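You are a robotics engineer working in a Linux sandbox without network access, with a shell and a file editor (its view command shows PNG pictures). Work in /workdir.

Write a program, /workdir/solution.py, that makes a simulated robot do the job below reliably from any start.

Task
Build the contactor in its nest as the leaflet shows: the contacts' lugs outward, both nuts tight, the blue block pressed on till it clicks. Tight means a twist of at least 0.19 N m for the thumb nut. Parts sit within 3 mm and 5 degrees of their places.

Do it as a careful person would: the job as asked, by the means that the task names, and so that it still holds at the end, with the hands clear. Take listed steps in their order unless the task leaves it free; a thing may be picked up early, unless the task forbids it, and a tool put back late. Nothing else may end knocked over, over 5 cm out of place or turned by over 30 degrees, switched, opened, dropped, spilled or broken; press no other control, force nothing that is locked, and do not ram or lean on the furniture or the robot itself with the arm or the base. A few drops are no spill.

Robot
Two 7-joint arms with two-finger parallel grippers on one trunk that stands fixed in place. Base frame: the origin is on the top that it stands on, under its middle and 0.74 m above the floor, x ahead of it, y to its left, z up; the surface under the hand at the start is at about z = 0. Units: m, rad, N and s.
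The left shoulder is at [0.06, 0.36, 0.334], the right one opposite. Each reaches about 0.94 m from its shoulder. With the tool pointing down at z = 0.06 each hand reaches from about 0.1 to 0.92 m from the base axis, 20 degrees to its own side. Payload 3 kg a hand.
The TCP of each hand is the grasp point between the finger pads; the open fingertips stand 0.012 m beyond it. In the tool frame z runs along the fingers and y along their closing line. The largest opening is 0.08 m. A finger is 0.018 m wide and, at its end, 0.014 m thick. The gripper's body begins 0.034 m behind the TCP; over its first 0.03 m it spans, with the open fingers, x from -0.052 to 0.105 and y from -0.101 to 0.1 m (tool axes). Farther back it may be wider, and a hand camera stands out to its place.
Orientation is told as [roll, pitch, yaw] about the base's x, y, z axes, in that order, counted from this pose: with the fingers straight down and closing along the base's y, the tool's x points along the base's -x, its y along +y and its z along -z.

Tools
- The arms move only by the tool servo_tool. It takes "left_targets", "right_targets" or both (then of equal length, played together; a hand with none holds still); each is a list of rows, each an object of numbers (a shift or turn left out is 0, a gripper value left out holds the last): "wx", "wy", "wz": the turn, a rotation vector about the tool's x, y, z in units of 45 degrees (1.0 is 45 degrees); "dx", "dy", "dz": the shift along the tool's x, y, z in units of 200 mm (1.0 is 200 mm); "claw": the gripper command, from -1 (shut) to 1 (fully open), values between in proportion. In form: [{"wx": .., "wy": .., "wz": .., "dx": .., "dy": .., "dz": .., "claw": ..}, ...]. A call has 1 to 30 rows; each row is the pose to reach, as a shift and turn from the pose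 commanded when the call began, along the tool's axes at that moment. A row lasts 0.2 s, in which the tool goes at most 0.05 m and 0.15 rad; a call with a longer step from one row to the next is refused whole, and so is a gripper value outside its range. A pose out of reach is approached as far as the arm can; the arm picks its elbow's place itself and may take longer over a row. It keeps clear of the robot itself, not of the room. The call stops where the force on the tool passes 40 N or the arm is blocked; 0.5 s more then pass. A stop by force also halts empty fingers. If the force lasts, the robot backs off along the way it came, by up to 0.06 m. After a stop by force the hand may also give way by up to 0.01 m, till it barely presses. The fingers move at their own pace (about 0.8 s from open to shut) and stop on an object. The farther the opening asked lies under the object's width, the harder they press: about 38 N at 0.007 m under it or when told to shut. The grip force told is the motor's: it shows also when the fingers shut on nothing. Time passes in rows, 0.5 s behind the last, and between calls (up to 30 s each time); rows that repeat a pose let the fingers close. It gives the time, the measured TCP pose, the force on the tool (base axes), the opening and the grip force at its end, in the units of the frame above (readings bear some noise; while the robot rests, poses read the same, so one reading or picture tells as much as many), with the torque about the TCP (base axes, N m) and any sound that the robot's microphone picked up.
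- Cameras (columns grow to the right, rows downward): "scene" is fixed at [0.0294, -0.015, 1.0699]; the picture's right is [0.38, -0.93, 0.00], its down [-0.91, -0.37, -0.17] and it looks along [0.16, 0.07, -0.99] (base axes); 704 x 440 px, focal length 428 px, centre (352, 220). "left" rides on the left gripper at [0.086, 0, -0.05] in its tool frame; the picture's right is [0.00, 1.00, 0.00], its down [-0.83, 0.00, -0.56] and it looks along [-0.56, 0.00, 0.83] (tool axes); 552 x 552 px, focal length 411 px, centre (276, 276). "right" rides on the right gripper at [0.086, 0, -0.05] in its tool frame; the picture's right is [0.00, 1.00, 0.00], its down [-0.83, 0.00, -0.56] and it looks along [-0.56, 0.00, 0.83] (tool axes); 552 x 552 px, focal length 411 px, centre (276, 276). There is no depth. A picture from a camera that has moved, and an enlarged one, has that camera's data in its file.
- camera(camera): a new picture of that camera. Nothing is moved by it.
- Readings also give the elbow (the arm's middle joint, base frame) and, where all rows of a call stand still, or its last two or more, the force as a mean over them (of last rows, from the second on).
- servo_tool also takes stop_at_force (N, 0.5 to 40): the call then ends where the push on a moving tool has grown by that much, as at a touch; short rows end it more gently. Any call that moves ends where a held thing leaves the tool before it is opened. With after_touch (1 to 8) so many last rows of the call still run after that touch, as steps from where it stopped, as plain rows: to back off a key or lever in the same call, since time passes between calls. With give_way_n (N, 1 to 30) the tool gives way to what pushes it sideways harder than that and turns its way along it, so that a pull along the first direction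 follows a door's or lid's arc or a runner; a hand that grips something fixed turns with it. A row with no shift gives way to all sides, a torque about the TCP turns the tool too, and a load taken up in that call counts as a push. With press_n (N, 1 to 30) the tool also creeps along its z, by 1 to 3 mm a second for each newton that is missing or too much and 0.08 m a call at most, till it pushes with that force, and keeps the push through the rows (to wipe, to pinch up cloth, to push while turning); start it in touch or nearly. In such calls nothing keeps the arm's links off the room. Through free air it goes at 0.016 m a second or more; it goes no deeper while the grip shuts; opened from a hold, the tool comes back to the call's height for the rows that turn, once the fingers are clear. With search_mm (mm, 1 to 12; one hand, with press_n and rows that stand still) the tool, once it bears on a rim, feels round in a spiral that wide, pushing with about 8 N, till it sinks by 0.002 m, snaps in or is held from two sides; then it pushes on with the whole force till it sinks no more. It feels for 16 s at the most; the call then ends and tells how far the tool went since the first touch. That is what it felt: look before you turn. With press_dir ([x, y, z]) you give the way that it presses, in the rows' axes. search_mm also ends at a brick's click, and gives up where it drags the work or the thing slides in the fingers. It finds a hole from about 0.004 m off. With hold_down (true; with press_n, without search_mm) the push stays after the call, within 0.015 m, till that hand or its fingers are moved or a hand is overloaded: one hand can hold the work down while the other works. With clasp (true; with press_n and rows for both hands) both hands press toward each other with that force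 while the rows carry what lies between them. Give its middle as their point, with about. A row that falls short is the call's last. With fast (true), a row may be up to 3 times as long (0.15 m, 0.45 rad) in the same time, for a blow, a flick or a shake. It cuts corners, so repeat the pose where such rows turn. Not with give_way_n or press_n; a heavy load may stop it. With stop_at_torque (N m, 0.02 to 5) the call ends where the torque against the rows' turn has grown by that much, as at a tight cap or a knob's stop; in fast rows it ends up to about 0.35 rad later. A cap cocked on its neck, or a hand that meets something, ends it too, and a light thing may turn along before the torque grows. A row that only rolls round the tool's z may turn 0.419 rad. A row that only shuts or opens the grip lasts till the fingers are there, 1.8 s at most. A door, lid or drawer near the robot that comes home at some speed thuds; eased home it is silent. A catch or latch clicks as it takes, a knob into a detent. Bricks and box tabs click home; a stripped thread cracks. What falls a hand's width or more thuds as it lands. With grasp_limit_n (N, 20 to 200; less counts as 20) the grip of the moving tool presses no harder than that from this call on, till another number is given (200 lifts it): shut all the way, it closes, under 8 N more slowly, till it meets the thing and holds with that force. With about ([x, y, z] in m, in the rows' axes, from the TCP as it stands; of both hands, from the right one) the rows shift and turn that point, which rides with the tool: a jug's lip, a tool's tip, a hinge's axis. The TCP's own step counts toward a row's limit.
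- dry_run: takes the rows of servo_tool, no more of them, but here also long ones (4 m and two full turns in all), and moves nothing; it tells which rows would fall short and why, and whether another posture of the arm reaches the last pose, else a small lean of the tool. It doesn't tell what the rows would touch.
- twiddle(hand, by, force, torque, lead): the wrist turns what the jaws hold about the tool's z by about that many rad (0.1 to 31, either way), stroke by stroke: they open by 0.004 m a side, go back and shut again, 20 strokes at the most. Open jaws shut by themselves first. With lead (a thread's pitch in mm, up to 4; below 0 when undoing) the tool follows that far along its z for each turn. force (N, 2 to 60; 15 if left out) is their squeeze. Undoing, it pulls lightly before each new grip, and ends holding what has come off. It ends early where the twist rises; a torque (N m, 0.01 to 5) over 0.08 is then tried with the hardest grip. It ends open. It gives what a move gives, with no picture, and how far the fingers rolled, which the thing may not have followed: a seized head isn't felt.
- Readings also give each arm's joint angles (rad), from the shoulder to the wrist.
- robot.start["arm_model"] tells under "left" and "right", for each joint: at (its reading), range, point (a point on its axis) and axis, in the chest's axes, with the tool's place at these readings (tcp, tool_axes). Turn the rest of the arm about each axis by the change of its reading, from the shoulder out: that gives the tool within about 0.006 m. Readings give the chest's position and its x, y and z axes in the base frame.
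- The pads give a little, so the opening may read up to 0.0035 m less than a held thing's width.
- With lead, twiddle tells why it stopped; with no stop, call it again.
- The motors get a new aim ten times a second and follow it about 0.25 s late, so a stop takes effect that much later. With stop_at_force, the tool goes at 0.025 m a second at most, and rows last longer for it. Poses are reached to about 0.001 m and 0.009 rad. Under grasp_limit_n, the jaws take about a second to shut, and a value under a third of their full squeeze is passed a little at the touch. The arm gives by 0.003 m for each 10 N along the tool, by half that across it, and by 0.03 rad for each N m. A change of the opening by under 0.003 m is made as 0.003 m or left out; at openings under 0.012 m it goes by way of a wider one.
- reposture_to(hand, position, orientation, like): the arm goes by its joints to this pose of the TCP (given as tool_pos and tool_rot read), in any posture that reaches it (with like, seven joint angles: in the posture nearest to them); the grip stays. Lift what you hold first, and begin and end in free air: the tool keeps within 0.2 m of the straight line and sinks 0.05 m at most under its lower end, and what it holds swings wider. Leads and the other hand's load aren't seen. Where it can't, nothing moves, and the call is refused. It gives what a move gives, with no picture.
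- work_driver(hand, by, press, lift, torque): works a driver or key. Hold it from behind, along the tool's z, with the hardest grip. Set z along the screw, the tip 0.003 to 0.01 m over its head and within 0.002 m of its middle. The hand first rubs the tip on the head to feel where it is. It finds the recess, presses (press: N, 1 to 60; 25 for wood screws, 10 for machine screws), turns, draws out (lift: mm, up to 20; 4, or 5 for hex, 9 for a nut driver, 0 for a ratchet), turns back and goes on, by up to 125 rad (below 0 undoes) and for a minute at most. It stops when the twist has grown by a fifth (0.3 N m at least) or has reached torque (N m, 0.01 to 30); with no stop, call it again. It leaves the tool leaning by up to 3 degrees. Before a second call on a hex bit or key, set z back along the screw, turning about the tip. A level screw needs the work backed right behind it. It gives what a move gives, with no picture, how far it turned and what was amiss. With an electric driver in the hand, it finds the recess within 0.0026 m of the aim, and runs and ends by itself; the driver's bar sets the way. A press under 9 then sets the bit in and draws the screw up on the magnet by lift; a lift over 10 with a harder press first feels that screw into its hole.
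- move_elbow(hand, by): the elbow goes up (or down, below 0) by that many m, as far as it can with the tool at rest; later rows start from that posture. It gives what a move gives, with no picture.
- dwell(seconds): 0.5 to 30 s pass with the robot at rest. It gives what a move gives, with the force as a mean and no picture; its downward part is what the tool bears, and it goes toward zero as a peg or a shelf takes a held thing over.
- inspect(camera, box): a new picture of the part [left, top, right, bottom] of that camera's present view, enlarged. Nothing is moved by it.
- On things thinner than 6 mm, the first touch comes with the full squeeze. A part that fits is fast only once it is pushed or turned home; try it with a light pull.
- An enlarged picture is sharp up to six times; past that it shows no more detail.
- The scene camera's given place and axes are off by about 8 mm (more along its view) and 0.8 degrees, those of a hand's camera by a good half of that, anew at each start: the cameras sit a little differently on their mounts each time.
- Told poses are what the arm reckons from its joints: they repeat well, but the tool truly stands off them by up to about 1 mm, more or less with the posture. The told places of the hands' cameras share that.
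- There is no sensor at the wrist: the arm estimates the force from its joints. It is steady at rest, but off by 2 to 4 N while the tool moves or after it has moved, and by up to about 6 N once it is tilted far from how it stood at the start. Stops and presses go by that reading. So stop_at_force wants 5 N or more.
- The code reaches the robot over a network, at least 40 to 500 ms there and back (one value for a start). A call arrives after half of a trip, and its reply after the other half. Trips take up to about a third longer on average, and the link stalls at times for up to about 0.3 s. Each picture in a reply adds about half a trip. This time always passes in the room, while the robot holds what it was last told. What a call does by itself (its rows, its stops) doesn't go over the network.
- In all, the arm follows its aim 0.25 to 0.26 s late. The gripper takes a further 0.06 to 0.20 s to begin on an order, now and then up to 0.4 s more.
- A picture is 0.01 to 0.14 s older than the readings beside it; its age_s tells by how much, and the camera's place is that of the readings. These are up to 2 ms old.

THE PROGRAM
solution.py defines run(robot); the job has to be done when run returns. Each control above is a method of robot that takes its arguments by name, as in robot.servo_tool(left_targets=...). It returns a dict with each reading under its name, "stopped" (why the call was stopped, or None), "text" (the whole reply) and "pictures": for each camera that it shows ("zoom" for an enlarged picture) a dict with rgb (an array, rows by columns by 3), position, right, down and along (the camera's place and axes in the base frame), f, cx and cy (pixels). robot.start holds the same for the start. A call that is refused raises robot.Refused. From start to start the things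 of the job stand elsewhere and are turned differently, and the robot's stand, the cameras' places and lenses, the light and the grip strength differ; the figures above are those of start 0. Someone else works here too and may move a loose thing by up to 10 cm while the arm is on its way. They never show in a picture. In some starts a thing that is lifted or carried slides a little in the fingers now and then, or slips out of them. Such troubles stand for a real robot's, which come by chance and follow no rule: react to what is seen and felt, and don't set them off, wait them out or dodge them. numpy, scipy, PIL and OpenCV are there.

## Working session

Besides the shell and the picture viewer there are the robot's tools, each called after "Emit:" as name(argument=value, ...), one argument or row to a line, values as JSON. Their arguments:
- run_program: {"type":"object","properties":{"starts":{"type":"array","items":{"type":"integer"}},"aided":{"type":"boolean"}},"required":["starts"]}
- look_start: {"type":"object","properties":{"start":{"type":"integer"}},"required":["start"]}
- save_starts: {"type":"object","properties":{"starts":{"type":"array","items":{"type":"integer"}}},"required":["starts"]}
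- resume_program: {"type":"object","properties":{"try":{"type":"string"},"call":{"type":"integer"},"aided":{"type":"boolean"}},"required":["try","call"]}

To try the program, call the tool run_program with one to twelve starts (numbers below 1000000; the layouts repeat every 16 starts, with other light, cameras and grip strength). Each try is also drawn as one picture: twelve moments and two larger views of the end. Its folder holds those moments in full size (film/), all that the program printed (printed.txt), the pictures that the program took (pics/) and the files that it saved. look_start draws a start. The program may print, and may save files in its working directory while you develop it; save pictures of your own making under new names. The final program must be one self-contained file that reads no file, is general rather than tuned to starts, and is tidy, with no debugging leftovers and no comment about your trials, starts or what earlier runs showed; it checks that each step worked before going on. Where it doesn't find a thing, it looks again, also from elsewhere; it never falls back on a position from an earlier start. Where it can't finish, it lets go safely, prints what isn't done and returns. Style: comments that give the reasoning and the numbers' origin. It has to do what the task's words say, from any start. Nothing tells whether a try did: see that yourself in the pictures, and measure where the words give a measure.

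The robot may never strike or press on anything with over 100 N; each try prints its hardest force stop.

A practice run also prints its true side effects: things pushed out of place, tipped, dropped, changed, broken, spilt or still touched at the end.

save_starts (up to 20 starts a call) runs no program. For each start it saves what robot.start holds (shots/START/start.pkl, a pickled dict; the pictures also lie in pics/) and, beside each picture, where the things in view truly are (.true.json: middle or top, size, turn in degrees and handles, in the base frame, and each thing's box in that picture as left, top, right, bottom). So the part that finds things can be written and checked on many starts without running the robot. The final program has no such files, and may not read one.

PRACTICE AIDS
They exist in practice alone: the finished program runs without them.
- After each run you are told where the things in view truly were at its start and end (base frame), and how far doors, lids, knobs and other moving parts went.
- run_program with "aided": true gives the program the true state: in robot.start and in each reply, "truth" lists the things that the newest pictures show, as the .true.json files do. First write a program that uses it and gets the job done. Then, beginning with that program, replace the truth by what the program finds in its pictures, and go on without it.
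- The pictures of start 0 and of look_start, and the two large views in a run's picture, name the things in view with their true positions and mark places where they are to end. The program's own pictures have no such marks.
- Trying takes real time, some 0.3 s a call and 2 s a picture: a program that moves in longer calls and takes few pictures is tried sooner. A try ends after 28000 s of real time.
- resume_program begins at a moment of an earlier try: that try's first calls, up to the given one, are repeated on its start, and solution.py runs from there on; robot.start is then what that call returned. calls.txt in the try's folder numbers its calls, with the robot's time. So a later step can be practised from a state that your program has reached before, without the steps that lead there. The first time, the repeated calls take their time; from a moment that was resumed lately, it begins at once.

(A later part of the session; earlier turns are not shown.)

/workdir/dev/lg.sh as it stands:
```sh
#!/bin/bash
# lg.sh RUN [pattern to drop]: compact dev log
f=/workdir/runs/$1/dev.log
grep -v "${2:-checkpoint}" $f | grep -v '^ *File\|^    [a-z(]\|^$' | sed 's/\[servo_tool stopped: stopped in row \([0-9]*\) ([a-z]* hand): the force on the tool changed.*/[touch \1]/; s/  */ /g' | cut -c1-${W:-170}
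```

Emit:
run_program(
  starts=[62,55,52,56,69,49,66,51,32],
)

```text
start 62: the program ran to its end; ended at 1180 s after 700 calls; force stops 0; side effects: none; picture: runs/041_start62/film.png
truly, at the start (base frame, m): magnet coil middle [0.117, 0.179, 0.014], turned 12.0 degrees; return spring middle [0.192, 0.367, 0.007], turned 1.0 degrees; contact carrier middle [0.273, 0.288, 0.02], turned 66.0 degrees; contact bridge middle [0.116, 0.012, 0.006], turned -19.0 degrees; contact bridge middle [0.2, 0.211, 0.006], turned 30.0 degrees; contact bridge middle [0.385, -0.058, 0.006], turned 20.0 degrees; terminal rail middle [0.276, 0.483, 0.011], turned 34.0 degrees; fixed contact middle [0.315, -0.12, 0.01], turned -117.0 degrees; fixed contact middle [0.404, 0.138, 0.01], turned 59.0 degrees; fixed contact middle [0.271, -0.258, 0.01], turned 0.0 degrees; terminal rail middle [0.326, 0.375, 0.011], turned 4.0 degrees; fixed contact middle [0.368, 0.251, 0.01], turned -82.0 degrees; fixed contact middle [0.385, -0.133, 0.01], turned 40.0 degrees; fixed contact middle [0.356, -0.281, 0.01], turned 66.0 degrees; arc chute middle [0.45, 0.263, 0.02], turned -95.0 degrees; thumb nut middle [0.37, -0.223, 0.007], turned -166.0 degrees
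truly, at the end (base frame, m): contact bridge middle [0.3, 0.07, 0.089], turned 90.0 degrees; contact bridge middle [0.3, 0.1, 0.089], turned 89.0 degrees; contact bridge middle [0.3, 0.13, 0.089], turned 89.0 degrees; terminal rail middle [0.33, 0.1, 0.077], turned 90.0 degrees; fixed contact middle [0.269, 0.071, 0.085], turned -91.0 degrees; fixed contact middle [0.332, 0.099, 0.086], turned 90.0 degrees; fixed contact middle [0.269, 0.131, 0.085], turned -91.0 degrees; terminal rail middle [0.27, 0.101, 0.077], turned 90.0 degrees; fixed contact middle [0.269, 0.101, 0.085], turned -91.0 degrees; fixed contact middle [0.331, 0.069, 0.086], turned 90.0 degrees; fixed contact middle [0.331, 0.129, 0.086], turned 90.0 degrees; arc chute middle [0.3, 0.1, 0.095], turned -91.0 degrees; thumb nut middle [0.3, 0.042, 0.115], turned 120.0 degrees; thumb nut middle [0.3, 0.158, 0.115], turned -155.0 degrees; auxiliary block middle [0.3, 0.1, 0.121], turned -91.0 degrees
BUILT

start 55: the program ran to its end; ended at 1547 s after 937 calls; force stops 0; side effects: none; picture: runs/041_start55/film.png
truly, at the start (base frame, m): magnet coil middle [0.29, 0.213, 0.014], turned 29.0 degrees; return spring middle [0.144, 0.272, 0.007], turned 133.0 degrees; contact carrier middle [0.138, 0.17, 0.02], turned 20.0 degrees; contact bridge middle [0.191, -0.173, 0.006], turned 18.0 degrees; contact bridge middle [0.459, -0.131, 0.006], turned -51.0 degrees; contact bridge middle [0.444, 0.089, 0.006], turned 93.0 degrees; terminal rail middle [0.262, 0.373, 0.011], turned -90.0 degrees; fixed contact middle [0.201, -0.01, 0.01], turned -168.0 degrees; fixed contact middle [0.507, -0.352, 0.01], turned -89.0 degrees; fixed contact middle [0.445, 0.017, 0.01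], turned -165.0 degrees; terminal rail middle [0.416, 0.394, 0.011], turned -160.0 degrees; fixed contact middle [0.387, -0.165, 0.01], turned 0.0 degrees; fixed contact middle [0.384, 0.069, 0.01], turned 1.0 degrees; fixed contact middle [0.15, 0.097, 0.01], turned 130.0 degrees; arc chute middle [0.439, 0.185, 0.02], turned -78.0 degrees; thumb nut middle [0.213, -0.102, 0.007], turned -96.0 degrees
truly, at the end (base frame, m): contact carrier middle [0.3, 0.05, 0.074], turned 90.0 degrees; contact bridge middle [0.301, 0.02, 0.089], turned -90.0 degrees; contact bridge middle [0.301, 0.05, 0.089], turned 90.0 degrees; contact bridge middle [0.3, 0.08, 0.089], turned 90.0 degrees; terminal rail middle [0.269, 0.05, 0.077], turned -90.0 degrees; fixed contact middle [0.268, 0.02, 0.086], turned -90.0 degrees; fixed contact middle [0.269, 0.05, 0.086], turned -89.0 degrees; fixed contact middle [0.33, 0.021, 0.085], turned 90.0 degrees; terminal rail middle [0.329, 0.05, 0.077], turned -90.0 degrees; fixed contact middle [0.33, 0.05, 0.085], turned 90.0 degrees; fixed contact middle [0.268, 0.08, 0.086], turned -90.0 degrees; fixed contact middle [0.33, 0.08, 0.085], turned 90.0 degrees; arc chute middle [0.3, 0.051, 0.095], turned -90.0 degrees; thumb nut middle [0.3, 0.108, 0.115], turned -173.0 degrees; thumb nut middle [0.3, -0.008, 0.115], turned -17.0 degrees; auxiliary block middle [0.3, 0.051, 0.121], turned 90.0 degrees
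Setback: no spring can be taken from where it lies
Setback: no spring can be taken from where it lies
Setback: no spring can be taken from where it lies
Setback: the right arm stopped on its way: stopped in row 4 (right hand): the held thing left the tool; the commanded pose is now the measured one
Setback: the left arm stopped on its way: stopped in row 5 (left hand): the held thing left the tool; the commanded pose is now the measured one
Setback: the fingers closed to 0.0 mm on the bridge
Setback: no clear way to the block
BUILT

start 52: the program ran to its end; ended at 1276 s after 734 calls; force stops 0; side effects: none; picture: runs/041_start52/film.png
truly, at the start (base frame, m): magnet coil middle [0.458, 0.103, 0.014], turned -66.0 degrees; return spring middle [0.426, 0.015, 0.007], turned -73.0 degrees; contact carrier middle [0.26, 0.304, 0.02], turned -75.0 degrees; contact bridge middle [0.224, -0.189, 0.006], turned 115.0 degrees; contact bridge middle [0.246, -0.261, 0.006], turned 107.0 degrees; contact bridge middle [0.404, -0.061, 0.006], turned -109.0 degrees; terminal rail middle [0.055, 0.173, 0.011], turned -83.0 degrees; fixed contact middle [0.191, -0.314, 0.01], turned -128.0 degrees; fixed contact middle [0.474, -0.121, 0.01], turned -88.0 degrees; fixed contact middle [0.31, -0.106, 0.01], turned 130.0 degrees; terminal rail middle [0.216, 0.421, 0.011], turned -31.0 degrees; fixed contact middle [0.145, -0.084, 0.01], turned -143.0 degrees; fixed contact middle [0.132, 0.039, 0.01], turned 147.0 degrees; fixed contact middle [0.472, -0.057, 0.01], turned 45.0 degrees; arc chute middle [0.391, 0.371, 0.02], turned -156.0 degrees; thumb nut middle [0.086, -0.197, 0.007], turned -88.0 degrees
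truly, at the end (base frame, m): terminal rail middle [0.27, 0.1, 0.077], turned -90.0 degrees; fixed contact middle [0.269, 0.1, 0.086], turned -90.0 degrees; fixed contact middle [0.27, 0.13, 0.086], turned -91.0 degrees; fixed contact middle [0.331, 0.069, 0.085], turned 88.0 degrees; terminal rail middle [0.33, 0.099, 0.077], turned 90.0 degrees; fixed contact middle [0.269, 0.07, 0.086], turned -91.0 degrees; fixed contact middle [0.331, 0.099, 0.085], turned 89.0 degrees; fixed contact middle [0.331, 0.129, 0.085], turned 89.0 degrees; arc chute middle [0.3, 0.1, 0.095], turned -90.0 degrees; thumb nut middle [0.3, 0.158, 0.115], turned -134.0 degrees; thumb nut middle [0.3, 0.042, 0.115], turned 156.0 degrees; auxiliary block middle [0.3, 0.1, 0.121], turned -90.0 degrees
BUILT

start 56: the program ran to its end; ended at 1544 s after 731 calls; force stops 0; side effects: none; picture: runs/041_start56/film.png
truly, at the start (base frame, m): magnet coil middle [0.24, 0.226, 0.014], turned 10.0 degrees; return spring middle [0.206, -0.013, 0.007], turned -52.0 degrees; contact carrier middle [0.181, 0.353, 0.02], turned 121.0 degrees; contact bridge middle [0.147, -0.234, 0.006], turned 26.0 degrees; contact bridge middle [0.074, -0.091, 0.006], turned -77.0 degrees; contact bridge middle [0.442, 0.017, 0.006], turned 85.0 degrees; terminal rail middle [0.382, 0.329, 0.011], turned 171.0 degrees; fixed contact middle [0.438, 0.1, 0.01], turned -179.0 degrees; fixed contact middle [0.198, -0.098, 0.01], turned -150.0 degrees; fixed contact middle [0.194, 0.149, 0.01], turned 19.0 degrees; terminal rail middle [0.442, 0.454, 0.011], turned 69.0 degrees; fixed contact middle [0.418, -0.105, 0.01], turned 13.0 degrees; fixed contact middle [0.493, -0.179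, 0.01], turned -48.0 degrees; fixed contact middle [0.31, -0.126, 0.01], turned 110.0 degrees; arc chute middle [0.403, 0.228, 0.02], turned 156.0 degrees; thumb nut middle [0.385, -0.358, 0.007], turned -79.0 degrees
truly, at the end (base frame, m): terminal rail middle [0.27, 0.05, 0.077], turned 90.0 degrees; fixed contact middle [0.269, 0.021, 0.086], turned -91.0 degrees; fixed contact middle [0.27, 0.051, 0.086], turned -90.0 degrees; fixed contact middle [0.332, 0.081, 0.085], turned 89.0 degrees; terminal rail middle [0.33, 0.05, 0.077], turned 90.0 degrees; fixed contact middle [0.332, 0.05, 0.085], turned 90.0 degrees; fixed contact middle [0.27, 0.08, 0.086], turned -90.0 degrees; fixed contact middle [0.331, 0.021, 0.085], turned 89.0 degrees; arc chute middle [0.301, 0.05, 0.095], turned 90.0 degrees; thumb nut middle [0.3, 0.108, 0.115], turned -133.0 degrees; thumb nut middle [0.3, -0.008, 0.115], turned -168.0 degrees; auxiliary block middle [0.301, 0.05, 0.121], turned 90.0 degrees
BUILT

start 69: the program ran to its end; ended at 2013 s after 928 calls; force stops 0; side effects: none; picture: runs/041_start69/film.png
truly, at the start (base frame, m): magnet coil middle [0.279, 0.227, 0.014], turned -14.0 degrees; contact bridge middle [0.228, -0.349, 0.006], turned -150.0 degrees; contact bridge middle [0.3, -0.472, 0.006], turned 73.0 degrees; contact bridge middle [0.403, -0.252, 0.006], turned -21.0 degrees; terminal rail middle [0.173, -0.035, 0.011], turned 153.0 degrees; fixed contact middle [0.396, -0.467, 0.01], turned -98.0 degrees; fixed contact middle [0.42, -0.531, 0.01], turned -161.0 degrees; fixed contact middle [0.353, -0.135, 0.01], turned -39.0 degrees; terminal rail middle [0.29, 0.11, 0.011], turned 82.0 degrees; fixed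 contact middle [0.161, -0.159, 0.01], turned -177.0 degrees; fixed contact middle [0.372, -0.59, 0.01], turned -96.0 degrees; fixed contact middle [0.243, -0.66, 0.01], turned 42.0 degrees; arc chute middle [0.353, -0.072, 0.02], turned -180.0 degrees; thumb nut middle [0.23, -0.509, 0.007], turned 107.0 degrees; thumb nut middle [0.408, -0.322, 0.007], turned -86.0 degrees; auxiliary block middle [0.034, -0.531, 0.013], turned 128.0 degrees
truly, at the end (base frame, m): contact bridge middle [0.25, -0.171, 0.089], turned -90.0 degrees; terminal rail middle [0.22, -0.2, 0.077], turned 90.0 degrees; fixed contact middle [0.219, -0.229, 0.086], turned -91.0 degrees; fixed contact middle [0.281, -0.23, 0.085], turned 90.0 degrees; fixed contact middle [0.219, -0.17, 0.086], turned -90.0 degrees; terminal rail middle [0.28, -0.2, 0.077], turned 90.0 degrees; fixed contact middle [0.281, -0.17, 0.085], turned 90.0 degrees; fixed contact middle [0.218, -0.2, 0.086], turned -91.0 degrees; fixed contact middle [0.281, -0.2, 0.085], turned 90.0 degrees; arc chute middle [0.25, -0.2, 0.095], turned -91.0 degrees; thumb nut middle [0.25, -0.258, 0.115], turned 74.0 degrees; thumb nut middle [0.25, -0.142, 0.115], turned -174.0 degrees; auxiliary block middle [0.25, -0.2, 0.121], turned -91.0 degrees
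Setback: the right arm stopped on its way: stopped in row 4 (right hand): the held thing left the tool; the commanded pose is now the measured one
Setback: the right arm stopped on its way: stopped in row 16 (right hand): the held thing left the tool; the commanded pose is now the measured one
BUILT

start 49: the program ran to its end; ended at 1321 s after 737 calls; force stops 0; side effects: none; picture: runs/041_start49/film.png
truly, at the start (base frame, m): magnet coil middle [0.228, 0.242, 0.014], turned 78.0 degrees; return spring middle [0.124, -0.029, 0.007], turned 38.0 degrees; contact carrier middle [0.309, 0.139, 0.02], turned -171.0 degrees; contact bridge middle [0.14, 0.133, 0.006], turned 23.0 degrees; contact bridge middle [0.398, -0.153, 0.006], turned 138.0 degrees; contact bridge middle [0.195, -0.06, 0.006], turned 13.0 degrees; terminal rail middle [0.271, 0.403, 0.011], turned 5.0 degrees; fixed contact middle [0.464, -0.279, 0.01], turned -138.0 degrees; fixed contact middle [0.288, -0.133, 0.01], turned 110.0 degrees; fixed contact middle [0.084, -0.107, 0.01], turned -88.0 degrees; terminal rail middle [0.529, 0.276, 0.011], turned 15.0 degrees; fixed contact middle [0.327, -0.224, 0.01], turned -117.0 degrees; fixed contact middle [0.424, -0.094, 0.01], turned -18.0 degrees; fixed contact middle [0.208, -0.404, 0.01], turned -109.0 degrees; arc chute middle [0.417, 0.14, 0.02], turned 75.0 degrees; thumb nut middle [0.253, -0.196, 0.007], turned -112.0 degrees
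truly, at the end (base frame, m): contact bridge middle [0.3, -0.029, 0.089], turned -90.0 degrees; terminal rail middle [0.33, 0.0, 0.077], turned 90.0 degrees; fixed contact middle [0.269, 0.03, 0.085], turned -89.0 degrees; fixed contact middle [0.33, 0.001, 0.086], turned 90.0 degrees; fixed contact middle [0.33, 0.031, 0.086], turned 90.0 degrees; terminal rail middle [0.27, 0.0, 0.077], turned -90.0 degrees; fixed contact middle [0.269, -0.029, 0.085], turned -91.0 degrees; fixed contact middle [0.33, -0.029, 0.086], turned 90.0 degrees; fixed contact middle [0.269, 0.001, 0.085], turned -90.0 degrees; arc chute middle [0.3, 0.0, 0.095], turned 90.0 degrees; thumb nut middle [0.3, -0.058, 0.115], turned -155.0 degrees; thumb nut middle [0.3, 0.058, 0.115], turned 136.0 degrees; auxiliary block middle [0.3, 0.0, 0.121], turned 90.0 degrees
Setback: the right arm stopped on its way: stopped in row 4 (right hand): the held thing left the tool; the commanded pose is now the measured one
BUILT

start 66: the program ran to its end; ended at 1326 s after 707 calls; force stops 0; side effects: none; picture: runs/041_start66/film.png
truly, at the start (base frame, m): magnet coil middle [0.417, 0.327, 0.014], turned -18.0 degrees; return spring middle [0.394, 0.081, 0.007], turned -88.0 degrees; contact carrier middle [0.108, 0.214, 0.02], turned 100.0 degrees; contact bridge middle [0.448, -0.237, 0.006], turned 48.0 degrees; contact bridge middle [0.343, -0.218, 0.006], turned 97.0 degrees; contact bridge middle [0.188, -0.266, 0.006], turned 83.0 degrees; terminal rail middle [0.227, 0.334, 0.011], turned 110.0 degrees; fixed contact middle [0.178, 0.109, 0.01], turned -171.0 degrees; fixed contact middle [0.136, 0.015, 0.01], turned -167.0 degrees; fixed contact middle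 [0.407, -0.122, 0.01], turned -145.0 degrees; terminal rail middle [0.251, 0.204, 0.011], turned 166.0 degrees; fixed contact middle [0.255, -0.377, 0.01], turned 102.0 degrees; fixed contact middle [0.184, -0.207, 0.01], turned -129.0 degrees; fixed contact middle [0.405, -0.068, 0.01], turned 75.0 degrees; arc chute middle [0.39, 0.199, 0.02], turned 60.0 degrees; thumb nut middle [0.523, -0.242, 0.007], turned -80.0 degrees
truly, at the end (base frame, m): contact bridge middle [0.301, 0.02, 0.089], turned 90.0 degrees; contact bridge middle [0.3, 0.08, 0.089], turned 90.0 degrees; contact bridge middle [0.3, 0.05, 0.089], turned 90.0 degrees; terminal rail middle [0.33, 0.05, 0.077], turned 90.0 degrees; fixed contact middle [0.269, 0.079, 0.085], turned -90.0 degrees; fixed contact middle [0.269, 0.05, 0.085], turned -91.0 degrees; fixed contact middle [0.331, 0.08, 0.086], turned 89.0 degrees; terminal rail middle [0.27, 0.05, 0.077], turned -90.0 degrees; fixed contact middle [0.33, 0.05, 0.086], turned 90.0 degrees; fixed contact middle [0.269, 0.02, 0.085], turned -90.0 degrees; fixed contact middle [0.331, 0.02, 0.086], turned 91.0 degrees; arc chute middle [0.301, 0.05, 0.095], turned 90.0 degrees; thumb nut middle [0.3, 0.108, 0.115], turned -123.0 degrees; thumb nut middle [0.3, -0.008, 0.115], turned 161.0 degrees; auxiliary block middle [0.301, 0.05, 0.121], turned -90.0 degrees
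Setback: the right arm stopped on its way: stopped in row 4 (right hand): the held thing left the tool; the commanded pose is now the measured one
Setback: the right arm stopped on its way: stopped in row 8 (right hand): the held thing left the tool; the commanded pose is now the measured one
BUILT

start 51: the program ran to its end; ended at 1480 s after 690 calls; force stops 0; side effects: none; picture: runs/041_start51/film.png
truly, at the start (base frame, m): magnet coil middle [0.516, 0.261, 0.014], turned 5.0 degrees; return spring middle [0.321, 0.117, 0.007], turned -125.0 degrees; contact bridge middle [0.217, -0.407, 0.006], turned -79.0 degrees; contact bridge middle [0.273, -0.227, 0.006], turned 174.0 degrees; contact bridge middle [0.209, -0.256, 0.006], turned -62.0 degrees; terminal rail middle [0.288, 0.267, 0.011], turned -107.0 degrees; fixed contact middle [0.406, -0.108, 0.01], turned -145.0 degrees; fixed contact middle [0.319, -0.189, 0.01], turned 154.0 degrees; fixed contact middle [0.269, -0.351, 0.01], turned 67.0 degrees; terminal rail middle [0.418, 0.19, 0.011], turned -72.0 degrees; fixed contact middle [0.369, -0.369, 0.01], turned 33.0 degrees; fixed contact middle [0.399, -0.26, 0.01], turned -88.0 degrees; fixed contact middle [0.372, -0.196, 0.01], turned 178.0 degrees; thumb nut middle [0.426, -0.447, 0.007], turned 121.0 degrees; thumb nut middle [0.179, -0.056, 0.007], turned 178.0 degrees; auxiliary block middle [0.443, -0.049, 0.013], turned 107.0 degrees
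truly, at the end (base frame, m): contact carrier middle [0.3, -0.05, 0.074], turned 90.0 degrees; contact bridge middle [0.3, -0.08, 0.089], turned -90.0 degrees; contact bridge middle [0.3, -0.02, 0.089], turned -90.0 degrees; contact bridge middle [0.299, -0.05, 0.089], turned -90.0 degrees; terminal rail middle [0.329, -0.05, 0.077], turned -90.0 degrees; fixed contact middle [0.269, -0.05, 0.085], turned -90.0 degrees; fixed contact middle [0.33, -0.081, 0.086], turned 90.0 degrees; fixed contact middle [0.33, -0.051, 0.086], turned 90.0 degrees; terminal rail middle [0.27, -0.05, 0.077], turned -90.0 degrees; fixed contact middle [0.33, -0.021, 0.086], turned 89.0 degrees; fixed contact middle [0.269, -0.02, 0.085], turned -90.0 degrees; fixed contact middle [0.269, -0.08, 0.085], turned -90.0 degrees; arc chute middle [0.3, -0.05, 0.095], turned -90.0 degrees; thumb nut middle [0.3, 0.008, 0.115], turned 66.0 degrees; thumb nut middle [0.3, -0.108, 0.115], turned 99.0 degrees; auxiliary block middle [0.3, -0.05, 0.121], turned 90.0 degrees
BUILT

start 32: the program ran to its end; ended at 1431 s after 788 calls; force stops 0; side effects: none; picture: runs/041_start32/film.png
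truly, at the start (base frame, m): magnet coil middle [0.3, 0.317, 0.014], turned -12.0 degrees; return spring middle [0.442, 0.133, 0.007], turned -48.0 degrees; contact carrier middle [0.239, 0.444, 0.02], turned 132.0 degrees; contact bridge middle [0.369, -0.08, 0.006], turned 96.0 degrees; contact bridge middle [0.366, -0.15, 0.006], turned -35.0 degrees; contact bridge middle [0.251, -0.18, 0.006], turned 157.0 degrees; terminal rail middle [0.078, 0.163, 0.011], turned 91.0 degrees; fixed contact middle [0.12, 0.059, 0.01], turned 20.0 degrees; fixed contact middle [0.181, -0.248, 0.01], turned 59.0 degrees; fixed contact middle [0.154, -0.035, 0.01], turned -130.0 degrees; terminal rail middle [0.382, 0.448, 0.011], turned 160.0 degrees; fixed contact middle [0.396, 0.031, 0.01], turned 64.0 degrees; fixed contact middle [0.301, 0.011, 0.01], turned 18.0 degrees; fixed contact middle [0.335, -0.288, 0.01], turned 68.0 degrees; arc chute middle [0.412, 0.276, 0.02], turned 110.0 degrees; thumb nut middle [0.097, -0.078, 0.007], turned -80.0 degrees
truly, at the end (base frame, m): magnet coil middle [0.299, 0.15, 0.026], turned 0.0 degrees; return spring middle [0.301, 0.151, 0.047], turned 4.0 degrees; contact carrier middle [0.299, 0.15, 0.074], turned 90.0 degrees; contact bridge middle [0.3, 0.15, 0.089], turned 91.0 degrees; contact bridge middle [0.3, 0.18, 0.089], turned -90.0 degrees; contact bridge middle [0.299, 0.121, 0.089], turned 90.0 degrees; terminal rail middle [0.27, 0.15, 0.077], turned -90.0 degrees; fixed contact middle [0.27, 0.12, 0.086], turned -90.0 degrees; fixed contact middle [0.269, 0.18, 0.086], turned -90.0 degrees; fixed contact middle [0.269, 0.15, 0.086], turned -89.0 degrees; terminal rail middle [0.33, 0.15, 0.077], turned 90.0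 degrees; fixed contact middle [0.331, 0.12, 0.085], turned 89.0 degrees; fixed contact middle [0.331, 0.15, 0.085], turned 90.0 degrees; fixed contact middle [0.331, 0.18, 0.085], turned 90.0 degrees; arc chute middle [0.299, 0.151, 0.095], turned 90.0 degrees; thumb nut middle [0.3, 0.208, 0.115], turned -134.0 degrees
Setback: the right arm stopped on its way: stopped in row 4 (right hand): the held thing left the tool; the commanded pose is now the measured one
Setback: the right arm stopped on its way: stopped in row 4 (right hand): the held thing left the tool; the commanded pose is now the measured one
BUILT
```

```bash
cd /workdir && W=190 dev/lg.sh 041_start55 'checkpoint\|screw\|twiddle\|  held\|  off\|  left\|touch\|SITS\|stopped' | head -70
```

```text
 45 calibrated 4 0.80 0.78 0.74 0.76
 45 gauge right -0.5 -3.1 -4.8 0.2 -0.3 0.4 frame 300.6 49.2 -0.2 0.0 -0.0 89.9 nest 0.0 0.1 -0.0 0.0 0.0 -0.0
 47 short 3.3 1.2 -1.6 -0.3 0.1 -0.3 at (394,-352,647) -166d [-0.588, -0.586, 0.344, 1.756, 0.208, 1.937, -0.463]
 48 short 3.3 2.4 -2.3 -0.2 0.3 -0.2 at (397,-382,678) 180d [-0.661, -0.517, 0.339, 1.616, 0.187, 2.009, -0.281]
 49 short 3.3 2.3 -2.2 -0.2 0.3 -0.2 at (397,-382,678) 180d [-0.661, -0.517, 0.339, 1.616, 0.187, 2.009, -0.281]
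 62 calibrated 4 0.70 0.70 0.74 0.68
 62 gauge left 3.8 -0.5 -3.1 0.3 -0.1 -0.3 frame 301.9 50.4 -0.2 -0.0 -0.0 90.0 nest 0.0 -0.1 0.0 0.0 0.0 0.0
 62 stock leaflet (606,-24,-0) 93d missing {} 18 [('contact', '(387,-165,0) -0d'), ('contact', '(201,-12,-0) -168d'), ('block', '(231,-336,-0) 68d'), ('nut', '(394,-75,-0) -0d'), ('contact',
 64 PICK contact left (446,15,0) -165d w 2.9 hand (444,31,26) -165d tilt 15 -> MAT (280,-160,0) 120d drop None rest 0 0
 72 took -1.1 0.3 1.2 -0.2 -0.2 -0.6 z 0.5 sup 0.76 open 1.9 pic 28
 83 PICK contact left (386,71,0) 1d w 2.9 hand (386,54,24) -179d -> MAT (420,20,0) -30d drop None rest 0 0
 90 took -0.4 -0.0 0.6 0.0 0.1 0.3 z 0.4 sup 0.78 open 1.9 pic 32
 101 PICK chute left (442,186,0) 102d w 49.9 hand (431,240,27) 102d -> MAT (480,280,0) 90d drop None rest 0 0
 104 not sighted chute pic 35
 114 took -0.5 0.1 0.4 -0.1 -0.1 -0.0 z 0.6 sup 0.84 open 49.9 pic 38
 125 PICK bridge left (446,90,-0) 93d w 15.8 hand (448,90,19) -177d tilt 15 -> MAT (400,200,0) 90d drop None rest 0 0
 132 took 0.7 -0.0 0.6 0.3 0.2 0.4 z 0.3 sup 0.86 open 15.0 pic 42
 145 PICK coil right (293,214,-0) 29d w 42 hand (296,209,34) -61d -> (-0,0,12) -90d drop 0.0 rest 0 0
 153 took -0.7 -0.1 -0.3 -0.0 -0.1 -0.0 z 0.2 sup 0.86 open 41.6 pic 46
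 169 [dry] row 7, 8 (row 7: the arm would meet the robot's body; short by 0.025 m and 0.0 rad; no clear po
 174 [dry] row 7, 8, 9 (row 7: the arm would meet the robot's body; short by 0.006 m and 0.017 rad; anothe
 175 [dry] row 7, 8, 9 (row 7: the arm would meet the robot's body; short by 0.033 m and 0.087 rad; anothe
 176 [dry] row 8, 9 (row 8: the arm would meet the robot's body; short by 0.027 m and 0.0 rad; no clear po
 177 [dry] row 7, 8 (row 7: the arm would meet the robot's body; short by 0.027 m and 0.0 rad; no clear po
 178 [dry] row 7, 8 (row 7: the arm would meet the robot's body; short by 0.027 m and 0.0 rad; no clear po
 179 [dry] row 8, 9 (row 8: the arm would meet the robot's body; short by 0.027 m and 0.0 rad; no clear po
 180 [dry] row 7, 8, 9 (row 7: the arm would meet the robot's body; short by 0.006 m and 0.017 rad; anothe
 181 [dry] row 7, 8, 9 (row 7: the arm would meet the robot's body; short by 0.033 m and 0.087 rad; anothe
 182 [dry] row 7, 8, 9 (row 7: the arm would meet the robot's body; short by 0.005 m and 0.017 rad; no cle
 183 [dry] row 8, 9 (row 8: the arm would meet the robot's body; short by 0.027 m and 0.0 rad; no clear po
 184 [dry] row 7, 8, 9 (row 7: the arm would meet the robot's body; short by 0.005 m and 0.017 rad; no cle
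 185 [dry] row 7, 8, 9 (row 7: the arm would meet the robot's body; short by 0.033 m and 0.087 rad; anothe
 186 [dry] row 7, 8, 9 (row 7: the arm would meet the robot's body; short by 0.023 m and 0.035 rad; anothe
 187 [dry] row 7, 8, 9 (row 7: the arm would meet the robot's body; short by 0.032 m and 0.07 rad; another
 188 [dry] row 7, 8, 9 (row 7: the arm would meet the robot's body; short by 0.022 m and 0.035 rad; anothe
 188 >> Setback: no spring can be taken from where it lies
 204 HUNT spring [400. 380. 15.] sup 0.17 (281,362,18) 83d tilt 117 rest 1 slant 28 pics [58, 59, 60] cpu 9
 214 HUNT spring [302. 50. 97.] sup 0.29 (265,52,54) 93d tilt 101 rest 1 slant 17 pics [61, 62, 63] cpu 9
 220 new spring (145,272,0) 0d rest 0 pic 67
 224 [dry] row 8, 9 (row 8: the arm would meet the robot's body; short by 0.027 m and 0.0 rad; no clear po
 225 [dry] row 8, 9 (row 8: the arm would meet the robot's body; short by 0.027 m and 0.0 rad; no clear po
 226 [dry] row 7, 8, 9 (row 7: the arm would meet the robot's body; short by 0.012 m and 0.017 rad; anothe
 227 [dry] row 6, 7, 8, 9 (row 6: the arm would meet the robot's body; short by 0.005 m and 0.017 rad; ano
 228 [dry] row 8, 9 (row 8: the arm would meet the robot's body; short by 0.027 m and 0.0 rad; no clear po
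 229 [dry] row 8, 9 (row 8: the arm would meet the robot's body; short by 0.027 m and 0.0 rad; no clear po
 230 [dry] row 7, 8 (row 7: the arm would meet the robot's body; short by 0.027 m and 0.0 rad; no clear po
 231 [dry] row 7, 8 (row 7: the arm would meet the robot's body; short by 0.027 m and 0.0 rad; no clear po
 232 [dry] row 8, 9 (row 8: the arm would meet the robot's body; short by 0.027 m and 0.0 rad; no clear po
 233 [dry] row 8, 9 (row 8: the arm would meet the robot's body; short by 0.027 m and 0.0 rad; no clear po
 234 [dry] row 8, 9 (row 8: the arm would meet the robot's body; short by 0.027 m and 0.0 rad; no clear po
 235 [dry] row 7, 8, 9 (row 7: the arm would meet the robot's body; short by 0.012 m and 0.017 rad; anothe
 236 [dry] row 6, 7, 8, 9 (row 6: the arm would meet the robot's body; short by 0.005 m and 0.017 rad; ano
 237 [dry] row 7, 8, 9 (row 7: the arm would meet the robot's body; short by 0.004 m and 0.017 rad; no cle
 238 [dry] row 8, 9 (row 8: the arm would meet the robot's body; short by 0.027 m and 0.0 rad; no clear po
 239 [dry] row 7, 8, 9 (row 7: the arm would meet the robot's body; short by 0.004 m and 0.017 rad; no cle
 240 [dry] row 6, 7, 8, 9 (row 6: the arm would meet the robot's body; short by 0.005 m and 0.017 rad; ano
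 241 [dry] row 7, 8, 9 (row 7: the arm would meet the robot's body; short by 0.041 m and 0.052 rad; anothe
 242 [dry] row 7, 8, 9 (row 7: the arm would meet the robot's body; short by 0.051 m and 0.122 rad; anothe
 243 [dry] row 7, 8, 9 (row 7: the arm would meet the robot's body; short by 0.025 m and 0.035 rad; anothe
 243 >> Setback: no spring can be taken from where it lies
 259 HUNT spring [400. 380. 15.] sup 0.22 (293,363,12) -105d tilt 64 rest 1 slant 38 pics [73, 74, 75] cpu 9
 268 HUNT spring [302. 50. 97.] sup 0.30 (344,60,54) 97d tilt 82 rest 1 slant 39 pics [76, 77, 78] cpu 10
 274 new spring (145,272,0) 0d rest 0 pic 82
 278 [dry] row 8, 9 (row 8: the arm would meet the robot's body; short by 0.027 m and 0.0 rad; no clear po
 279 [dry] row 8, 9 (row 8: the arm would meet the robot's body; short by 0.027 m and 0.0 rad; no clear po
 282 PICK carrier right (140,170,-0) 20d w 73.8 hand (140,170,28) -70d -> MAT (360,-280,0) 30d drop None rest 0 0
 285 short 2.1 2.0 -2.1 0.2 -0.3 0.1 at (143,169,63) -70d [0.796, 0.543, 0.571, 2.225, -0.6, 0.527, -0.091]
 286 short 2.2 2.0 -2.1 0.2 -0.2 0.1 at (143,169,63) -70d [0.796, 0.543, 0.571, 2.225, -0.6, 0.527, -0.091]
 290 gone spring (143,273,-0) 0d pic 84
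 290 new spring (143,273,0) -0d rest 0 pic 84
```

```bash
cd /workdir && W=190 dev/lg.sh 041_start55 'checkpoint\|screw\|twiddle\|  held\|  off\|  left\|touch\|SITS\|stopped: st' | sed -n '71,400p' | grep -v "\[dry\]" | head -120
```

```text
 295 took 0.3 -0.1 0.5 0.2 -0.3 -0.0 z 0.8 sup 0.89 open 73.6 pic 85
 307 short 2.8 2.9 -0.9 -0.1 0.4 -0.1 at (397,-383,679) 180d [-0.888, -0.56, 0.447, 1.604, 0.265, 2.032, -0.379]
 308 short 2.7 3.0 -0.9 -0.1 0.4 -0.1 at (397,-383,679) 180d [-0.888, -0.56, 0.447, 1.604, 0.265, 2.032, -0.379]
 319 >> Setback: no spring can be taken from where it lies
 335 HUNT spring [400. 380. 15.] sup 0.18 (282,359,20) 68d tilt 129 rest 1 slant 51 pics [93, 94, 95] cpu 10
 344 HUNT spring [302. 50. 97.] sup 0.29 (344,55,54) 84d tilt 82 rest 1 slant 40 pics [96, 97, 98] cpu 11
 351 new spring (145,272,0) 0d rest 0 pic 102
 353 PICK spring left (145,272,0) 0d w 31.6 hand (150,268,21) 140d tilt 55 -> MAT (280,240,0) 30d drop None rest 0 0
 356 reconsider spring rest 0 pic 103
 361 took 1.6 0.1 -2.3 0.3 0.1 0.0 z 0.4 sup 0.52 open 29.8 pic 104
 375 PICK spring right (281,240,0) 30d w 31.6 hand (281,240,16) -50d -> (-0,0,40) -60d drop 0.0 rest 0 0
 378 reconsider spring rest 0 pic 107
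 380 gone spring (278,240,0) 30d pic 108
 380 new spring (278,239,0) -0d rest 0 pic 108
 381 PICK spring right (278,239,0) -0d w 31.6 hand (278,239,16) -40d -> (-0,0,40) -100d drop 0.0 rest 0 0
 384 reconsider spring rest 0 pic 109
 388 took -3.0 0.3 1.2 0.4 -0.2 -0.0 z 0.2 sup 0.60 open 30.7 pic 110
 402 PICK carrier right (361,-279,0) 30d w 17.8 hand (361,-279,28) -150d -> (-0,0,54) 0d drop 0.0 rest 0 0
 409 took -0.1 -0.1 -0.5 0.2 0.0 0.0 z 0.9 sup 0.81 open 17.6 pic 117
 423 PICK rail right (264,373,0) 90d w 65 hand (264,373,28) 0d -> (0,30,66) 0d drop 0.0 rest 0 0
 431 took -0.6 -0.1 -0.7 0.1 0.1 -0.2 z 0.4 sup 0.76 open 63.7 pic 124
 455 PICK rail left (419,394,0) 20d w 65 hand (419,394,28) 110d -> (0,-30,66) -0d drop 0.0 rest 0 0
 464 took -0.3 0.1 -0.5 -0.1 0.0 0.0 z 0.7 sup 0.70 open 63.7 pic 134
 479 PICK contact left (278,-160,0) 121d w 2.9 hand (293,-152,24) 121d -> (-30,-30,76) 0d drop 0.002 rest 0 0
 486 took 0.6 0.0 0.4 -0.0 0.1 -0.2 z 0.6 sup 0.83 open 1.9 pic 141
 500 PICK contact left (390,-163,-0) -1d w 2.9 hand (390,-180,24) -1d -> (0,-30,76) 0d drop 0.002 rest 0 0
 509 took 0.2 0.2 -0.1 0.1 0.1 -0.2 z 0.1 sup 0.85 open 1.9 pic 149
 524 short 3.8 -2.6 -2.2 0.2 0.2 0.3 at (396,383,678) -180d [-0.335, -0.478, 0.157, 1.62, 0.084, 1.99, -0.157]
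 525 short 3.8 -2.6 -2.2 0.2 0.2 0.3 at (396,383,678) -180d [-0.335, -0.478, 0.157, 1.62, 0.084, 1.99, -0.157]
 527 PICK contact right (508,-353,0) -88d w 2.9 hand (491,-353,24) -88d -> (-0,30,76) 180d drop 0.002 rest 0 0
 535 took -0.5 -0.2 0.4 0.0 0.2 -0.6 z 0.6 sup 0.87 open 1.9 pic 156
 550 PICK contact right (149,95,-0) 130d w 2.9 hand (162,105,24) -50d -> (30,-30,76) -0d drop 0.002 rest 0 0
 558 took -0.4 -0.2 -0.7 -0.1 0.1 0.6 z 0.2 sup 0.80 open 1.9 pic 163
 560 >> Setback: the right arm stopped on its way: stopped in row 4 (right hand): the held thing left the tool; the commanded pose is now the measured one
 560 RECOVER at (161,107,63) -49d gripping False
 564 new contact (149,95,-0) 131d rest 0 pic 164
 565 PICK contact right (420,20,0) -30d w 2.9 hand (412,6,24) -30d -> (30,30,76) 180d drop 0.002 rest 0 0
 568 reconsider contact rest 0 pic 165
 572 took -1.1 0.1 0.2 0.1 0.2 -0.4 z 0.3 sup 0.83 open 1.9 pic 166
 586 PICK contact right (149,95,-0) 131d w 2.9 hand (161,106,24) -49d -> (30,-30,76) -0d drop 0.002 rest 0 0
 589 reconsider contact rest 0 pic 172
 594 took 0.4 -0.1 0.7 -0.2 -0.1 0.1 z 0.3 sup 0.78 open 1.9 pic 173
 608 poor reg 0.58 pic 178
 609 PICK contact right (201,-12,-0) -168d w 2.9 hand (198,4,24) -168d -> (-30,30,76) 180d drop 0.002 rest 0 0
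 612 reconsider contact rest 0 pic 179
 614 PICK contact right (202,-12,0) -169d w 2.9 hand (197,3,26) -169d tilt 15 -> MAT (180,-20,0) -150d drop None rest 0 0
 617 reconsider contact rest 0 pic 180
 622 took -0.3 -0.1 0.9 -0.2 0.4 -0.1 z 0.9 sup 0.87 open 1.9 pic 181
 634 PICK contact right (180,-21,0) -150d w 2.9 hand (172,-6,24) -150d -> (-30,30,76) 180d drop 0.002 rest 0 0
 637 reconsider contact rest 0 pic 184
 642 took -0.2 -0.1 0.6 -0.1 -0.1 -0.4 z 0.5 sup 0.89 open 1.9 pic 185
 657 PICK bridge right (401,202,-0) 90d w 45.8 hand (401,202,17) -90d -> (30,0,83) 0d drop 0.0025 rest 0 0
 664 took 0.4 -0.0 0.7 -0.2 -0.1 0.2 z -0.1 sup 0.99 open 45.4 pic 192
 686 PICK bridge left (191,-173,0) 19d w 45.8 hand (191,-173,17) 19d -> (-30,0,83) -0d drop 0.0025 rest 0 0
 694 took -1.4 0.2 -0.6 0.1 -0.0 0.2 z 0.0 sup 0.82 open 45.1 pic 201
 698 [sound] heard thud
 698 >> Setback: the left arm stopped on its way: stopped in row 5 (left hand): the held thing left the tool; the commanded pose is now the measured one
 698 RECOVER at (197,-165,156) 22d gripping False
 702 new bridge (191,-168,-0) 20d rest 0 pic 202
 703 PICK bridge left (191,-168,-0) 20d w 45.8 hand (191,-168,17) -160d -> (-30,0,83) 180d drop 0.0025 rest 0 0
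 706 reconsider bridge rest 0 pic 203
 711 took -0.4 -0.0 0.6 -0.3 -0.2 -0.4 z -0.1 sup 0.70 open 45.4 pic 204
 731 PICK bridge left (459,-132,-0) 129d w 15.8 hand (447,-142,19) 39d tilt 15 -> MAT (380,-160,0) 120d drop None rest 0 0
 734 reconsider bridge rest 0 pic 212
 738 took 0.7 -0.0 1.4 -0.0 0.1 -0.3 z 0.8 sup 0.83 open 15.0 pic 213
 752 PICK bridge right (380,-161,0) 120d w 45.8 hand (380,-161,17) -60d -> (0,0,83) 0d drop 0.0025 rest 0 0
 754 short -3.3 -1.0 1.2 -0.3 0.7 -0.1 at (378,-158,66) -60d [0.581, 0.159, -0.007, 2.78, 0.061, 0.209, -1.58]
 755 short -3.2 -0.9 1.2 -0.3 0.6 -0.1 at (378,-158,66) -60d [0.581, 0.159, -0.007, 2.78, 0.061, 0.209, -1.58]
 756 reconsider bridge rest 0 pic 216
 759 >> Setback: the fingers closed to 0.0 mm on the bridge
 759 RECOVER at (378,-160,15) -60d gripping False
 762 new bridge (444,-140,-0) 118d rest 0 pic 217
 764 PICK bridge right (444,-140,-0) 118d w 15.8 hand (444,-140,17) -152d -> MAT (380,-140,0) 120d drop None rest 0 0
 767 reconsider bridge rest 0 pic 218
 771 took 0.2 -0.1 -0.1 0.0 -0.1 0.2 z 0.3 sup 0.83 open 15.0 pic 219
 781 PICK bridge right (380,-140,0) 120d w 45.8 hand (380,-140,17) 120d -> (0,0,83) 180d drop 0.0025 rest 0 0
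 784 reconsider bridge rest 0 pic 222
 788 took 0.2 0.1 -0.9 -0.3 -0.0 0.0 z 0.1 sup 0.98 open 45.4 pic 223
 809 PICK chute left (482,280,1) 90d w 49.9 hand (482,280,35) 90d -> (0,0,76) -0d drop 0.0 rest 0 0
 816 took -0.6 0.1 -0.2 0.0 -0.1 -0.0 z 0.6 sup 0.93 open 49.6 pic 231
 832 PICK nut left (395,-74,0) 0d w 24.4 hand (395,-74,18) 80d -> (-58,-0,108) -100d drop 0.0 rest 0 0
 839 took 0.4 0.1 0.9 -0.3 0.0 -0.0 z 0.6 sup 0.92 open 23.0 pic 239
 866 PICK nut left (215,-101,0) -0d w 24.4 hand (215,-101,18) -0d -> (58,0,108) -100d drop 0.0 rest 0 0
 873 took 0.6 0.1 0.9 0.0 -0.0 -0.0 z 0.8 sup 0.88 open 23.7 pic 250
 877 poor reg 0.60 pic 251
 900 PICK block left (231,-336,-0) 68d w 39.8 hand (231,-336,24) -22d -> (0,0,108) 0d drop 0.0 rest 0 0
 902 [reach] r as the arm can: row 13 (row 13: the arm would meet the other arm; short by 0.021 m and 0.052 rad)
 902 >> Setback: no clear way to the block
 902 RECOVER at (234,-315,154) -19d gripping False
 906 new block (234,-334,-0) 68d rest 0 pic 260
 907 PICK block left (234,-334,-0) 68d w 39.8 hand (234,-334,24) -22d -> (0,0,108) 0d drop 0.0 rest 0 0
 910 reconsider block rest 0 pic 261
 915 took -0.6 0.0 -0.1 0.2 0.2 0.2 z 0.8 sup 0.64 open 39.0 pic 262
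 929 [sound] heard snap
 930 short 0.0 0.1 -5.2 -0.0 0.0 -0.0 at (300,50,132) 0d [-0.806, 0.545, 1.562, 2.684, -0.946, 0.691, -1.567]
 933 >> BUILT
 937 END real 1596 cpu 163
```

```bash
cd /workdir && for r in runs/0[0-3]*_start{7,23,39}; do [ -f $r/dev.log ] && echo $r && grep "PICK spring\|PICK carrier\|no spring" $r/dev.log | cut -c1-170; done; ls runs/041_start55/state | sort -n | tr '\n' ' '
```

```text
runs/010_start7
runs/011_start7
runs/012_start7
<run_path>.Trouble: no spring can be taken from where it lies
runs/014_start7
  31 PICK carrier right (139,168,0) 20d w 73.8 hand (139,168,28) -70d -> MAT (360,-280,0) 30d drop 0
  50 PICK spring right (143,274,0) -0d w 31.6 hand (148,270,21) 140d tilt 55 -> MAT (260,240,0) 30d drop 0
  67 PICK spring right (259,241,0) 30d w 31.6 hand (259,241,16) -50d -> (0,0,40) -60d drop 0.0
  92 PICK carrier right (360,-279,0) 30d w 17.8 hand (360,-279,28) -150d -> (0,0,54) 0d drop 0.0
runs/015_start7
runs/020_start7
 187 PICK carrier right (139,168,0) 20d w 73.8 hand (139,168,28) -70d -> MAT (440,-280,0) 60d drop 0
 213 PICK spring left (144,271,0) -0d w 31.6 hand (150,269,21) 160d tilt 55 -> MAT (300,220,0) 30d drop 0
runs/024_start7
 195 PICK carrier right (138,168,0) 20d w 73.8 hand (138,168,28) -70d -> MAT (400,-280,0) 30d drop None rest 0 0
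 218 PICK spring left (143,274,0) -0d w 31.6 hand (148,270,21) 140d tilt 55 -> MAT (300,260,0) 60d drop None rest 0 0
 239 PICK spring right (300,260,0) 60d w 31.6 hand (300,260,16) -40d -> (0,0,40) -40d drop 0.0 rest 0 0
 260 PICK carrier right (398,-281,0) 30d w 17.8 hand (398,-281,28) -150d -> (-0,0,55) 0d drop 0.0 rest 0 0
runs/027_start7
 167 PICK carrier right (138,168,0) 20d w 73.8 hand (138,168,28) -70d -> MAT (460,260,0) 90d drop None rest 0 0
 201 PICK spring left (143,275,0) 0d w 31.6 hand (148,270,21) 140d tilt 55 -> MAT (320,320,0) 60d drop None rest 0 0
 221 PICK spring right (326,324,0) 60d w 31.6 hand (326,324,16) -60d -> (0,0,40) -20d drop 0.0 rest 0 0
 246 PICK carrier right (328,237,0) 32d w 17.8 hand (328,237,28) -148d -> (0,-0,54) -0d drop 0.0 rest 0 0
runs/032_start23
 164 >> Setback: no spring can be taken from where it lies
 166 >> Setback: no spring can be taken from where it lies
 168 >> Setback: no spring can be taken from where it lies
 170 >> Setback: no spring can be taken from where it lies
 172 >> Setback: no spring can be taken from where it lies
 174 >> Setback: no spring can be taken from where it lies
 176 >> Setback: no spring can be taken from where it lies
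 178 >> Setback: no spring can be taken from where it lies
runs/034_start39
 188 PICK carrier right (139,170,0) 20d w 73.8 hand (139,170,28) -70d -> MAT (420,-280,0) 30d drop None rest 0 0
 215 PICK spring left (144,272,-0) -0d w 31.6 hand (147,267,21) 120d tilt 55 -> MAT (320,280,0) 90d drop None rest 0 0
 241 PICK spring right (341,320,0) 60d w 31.6 hand (341,320,16) -40d -> (0,-0,40) -40d drop 0.0 rest 0 0
 263 PICK carrier right (420,-279,0) 30d w 17.8 hand (420,-279,28) -150d -> (0,0,55) -0d drop 0.0 rest 0 0
62.pkl 81.pkl 99.pkl 123.pkl 141.pkl 168.pkl 188.pkl 243.pkl 305.pkl 319.pkl 371.pkl 380.pkl 401.pkl 422.pkl 449.pkl 478.pkl 499.pkl 522.pkl 549.pkl 564.pkl 585.pkl 608.pkl 612.pkl 633.pkl 656.pkl 681.pkl 702.pkl 729.pkl 747.pkl 762.pkl 780.pkl 803.pkl 831.pkl 865.pkl 899.pkl 906.pkl 
```

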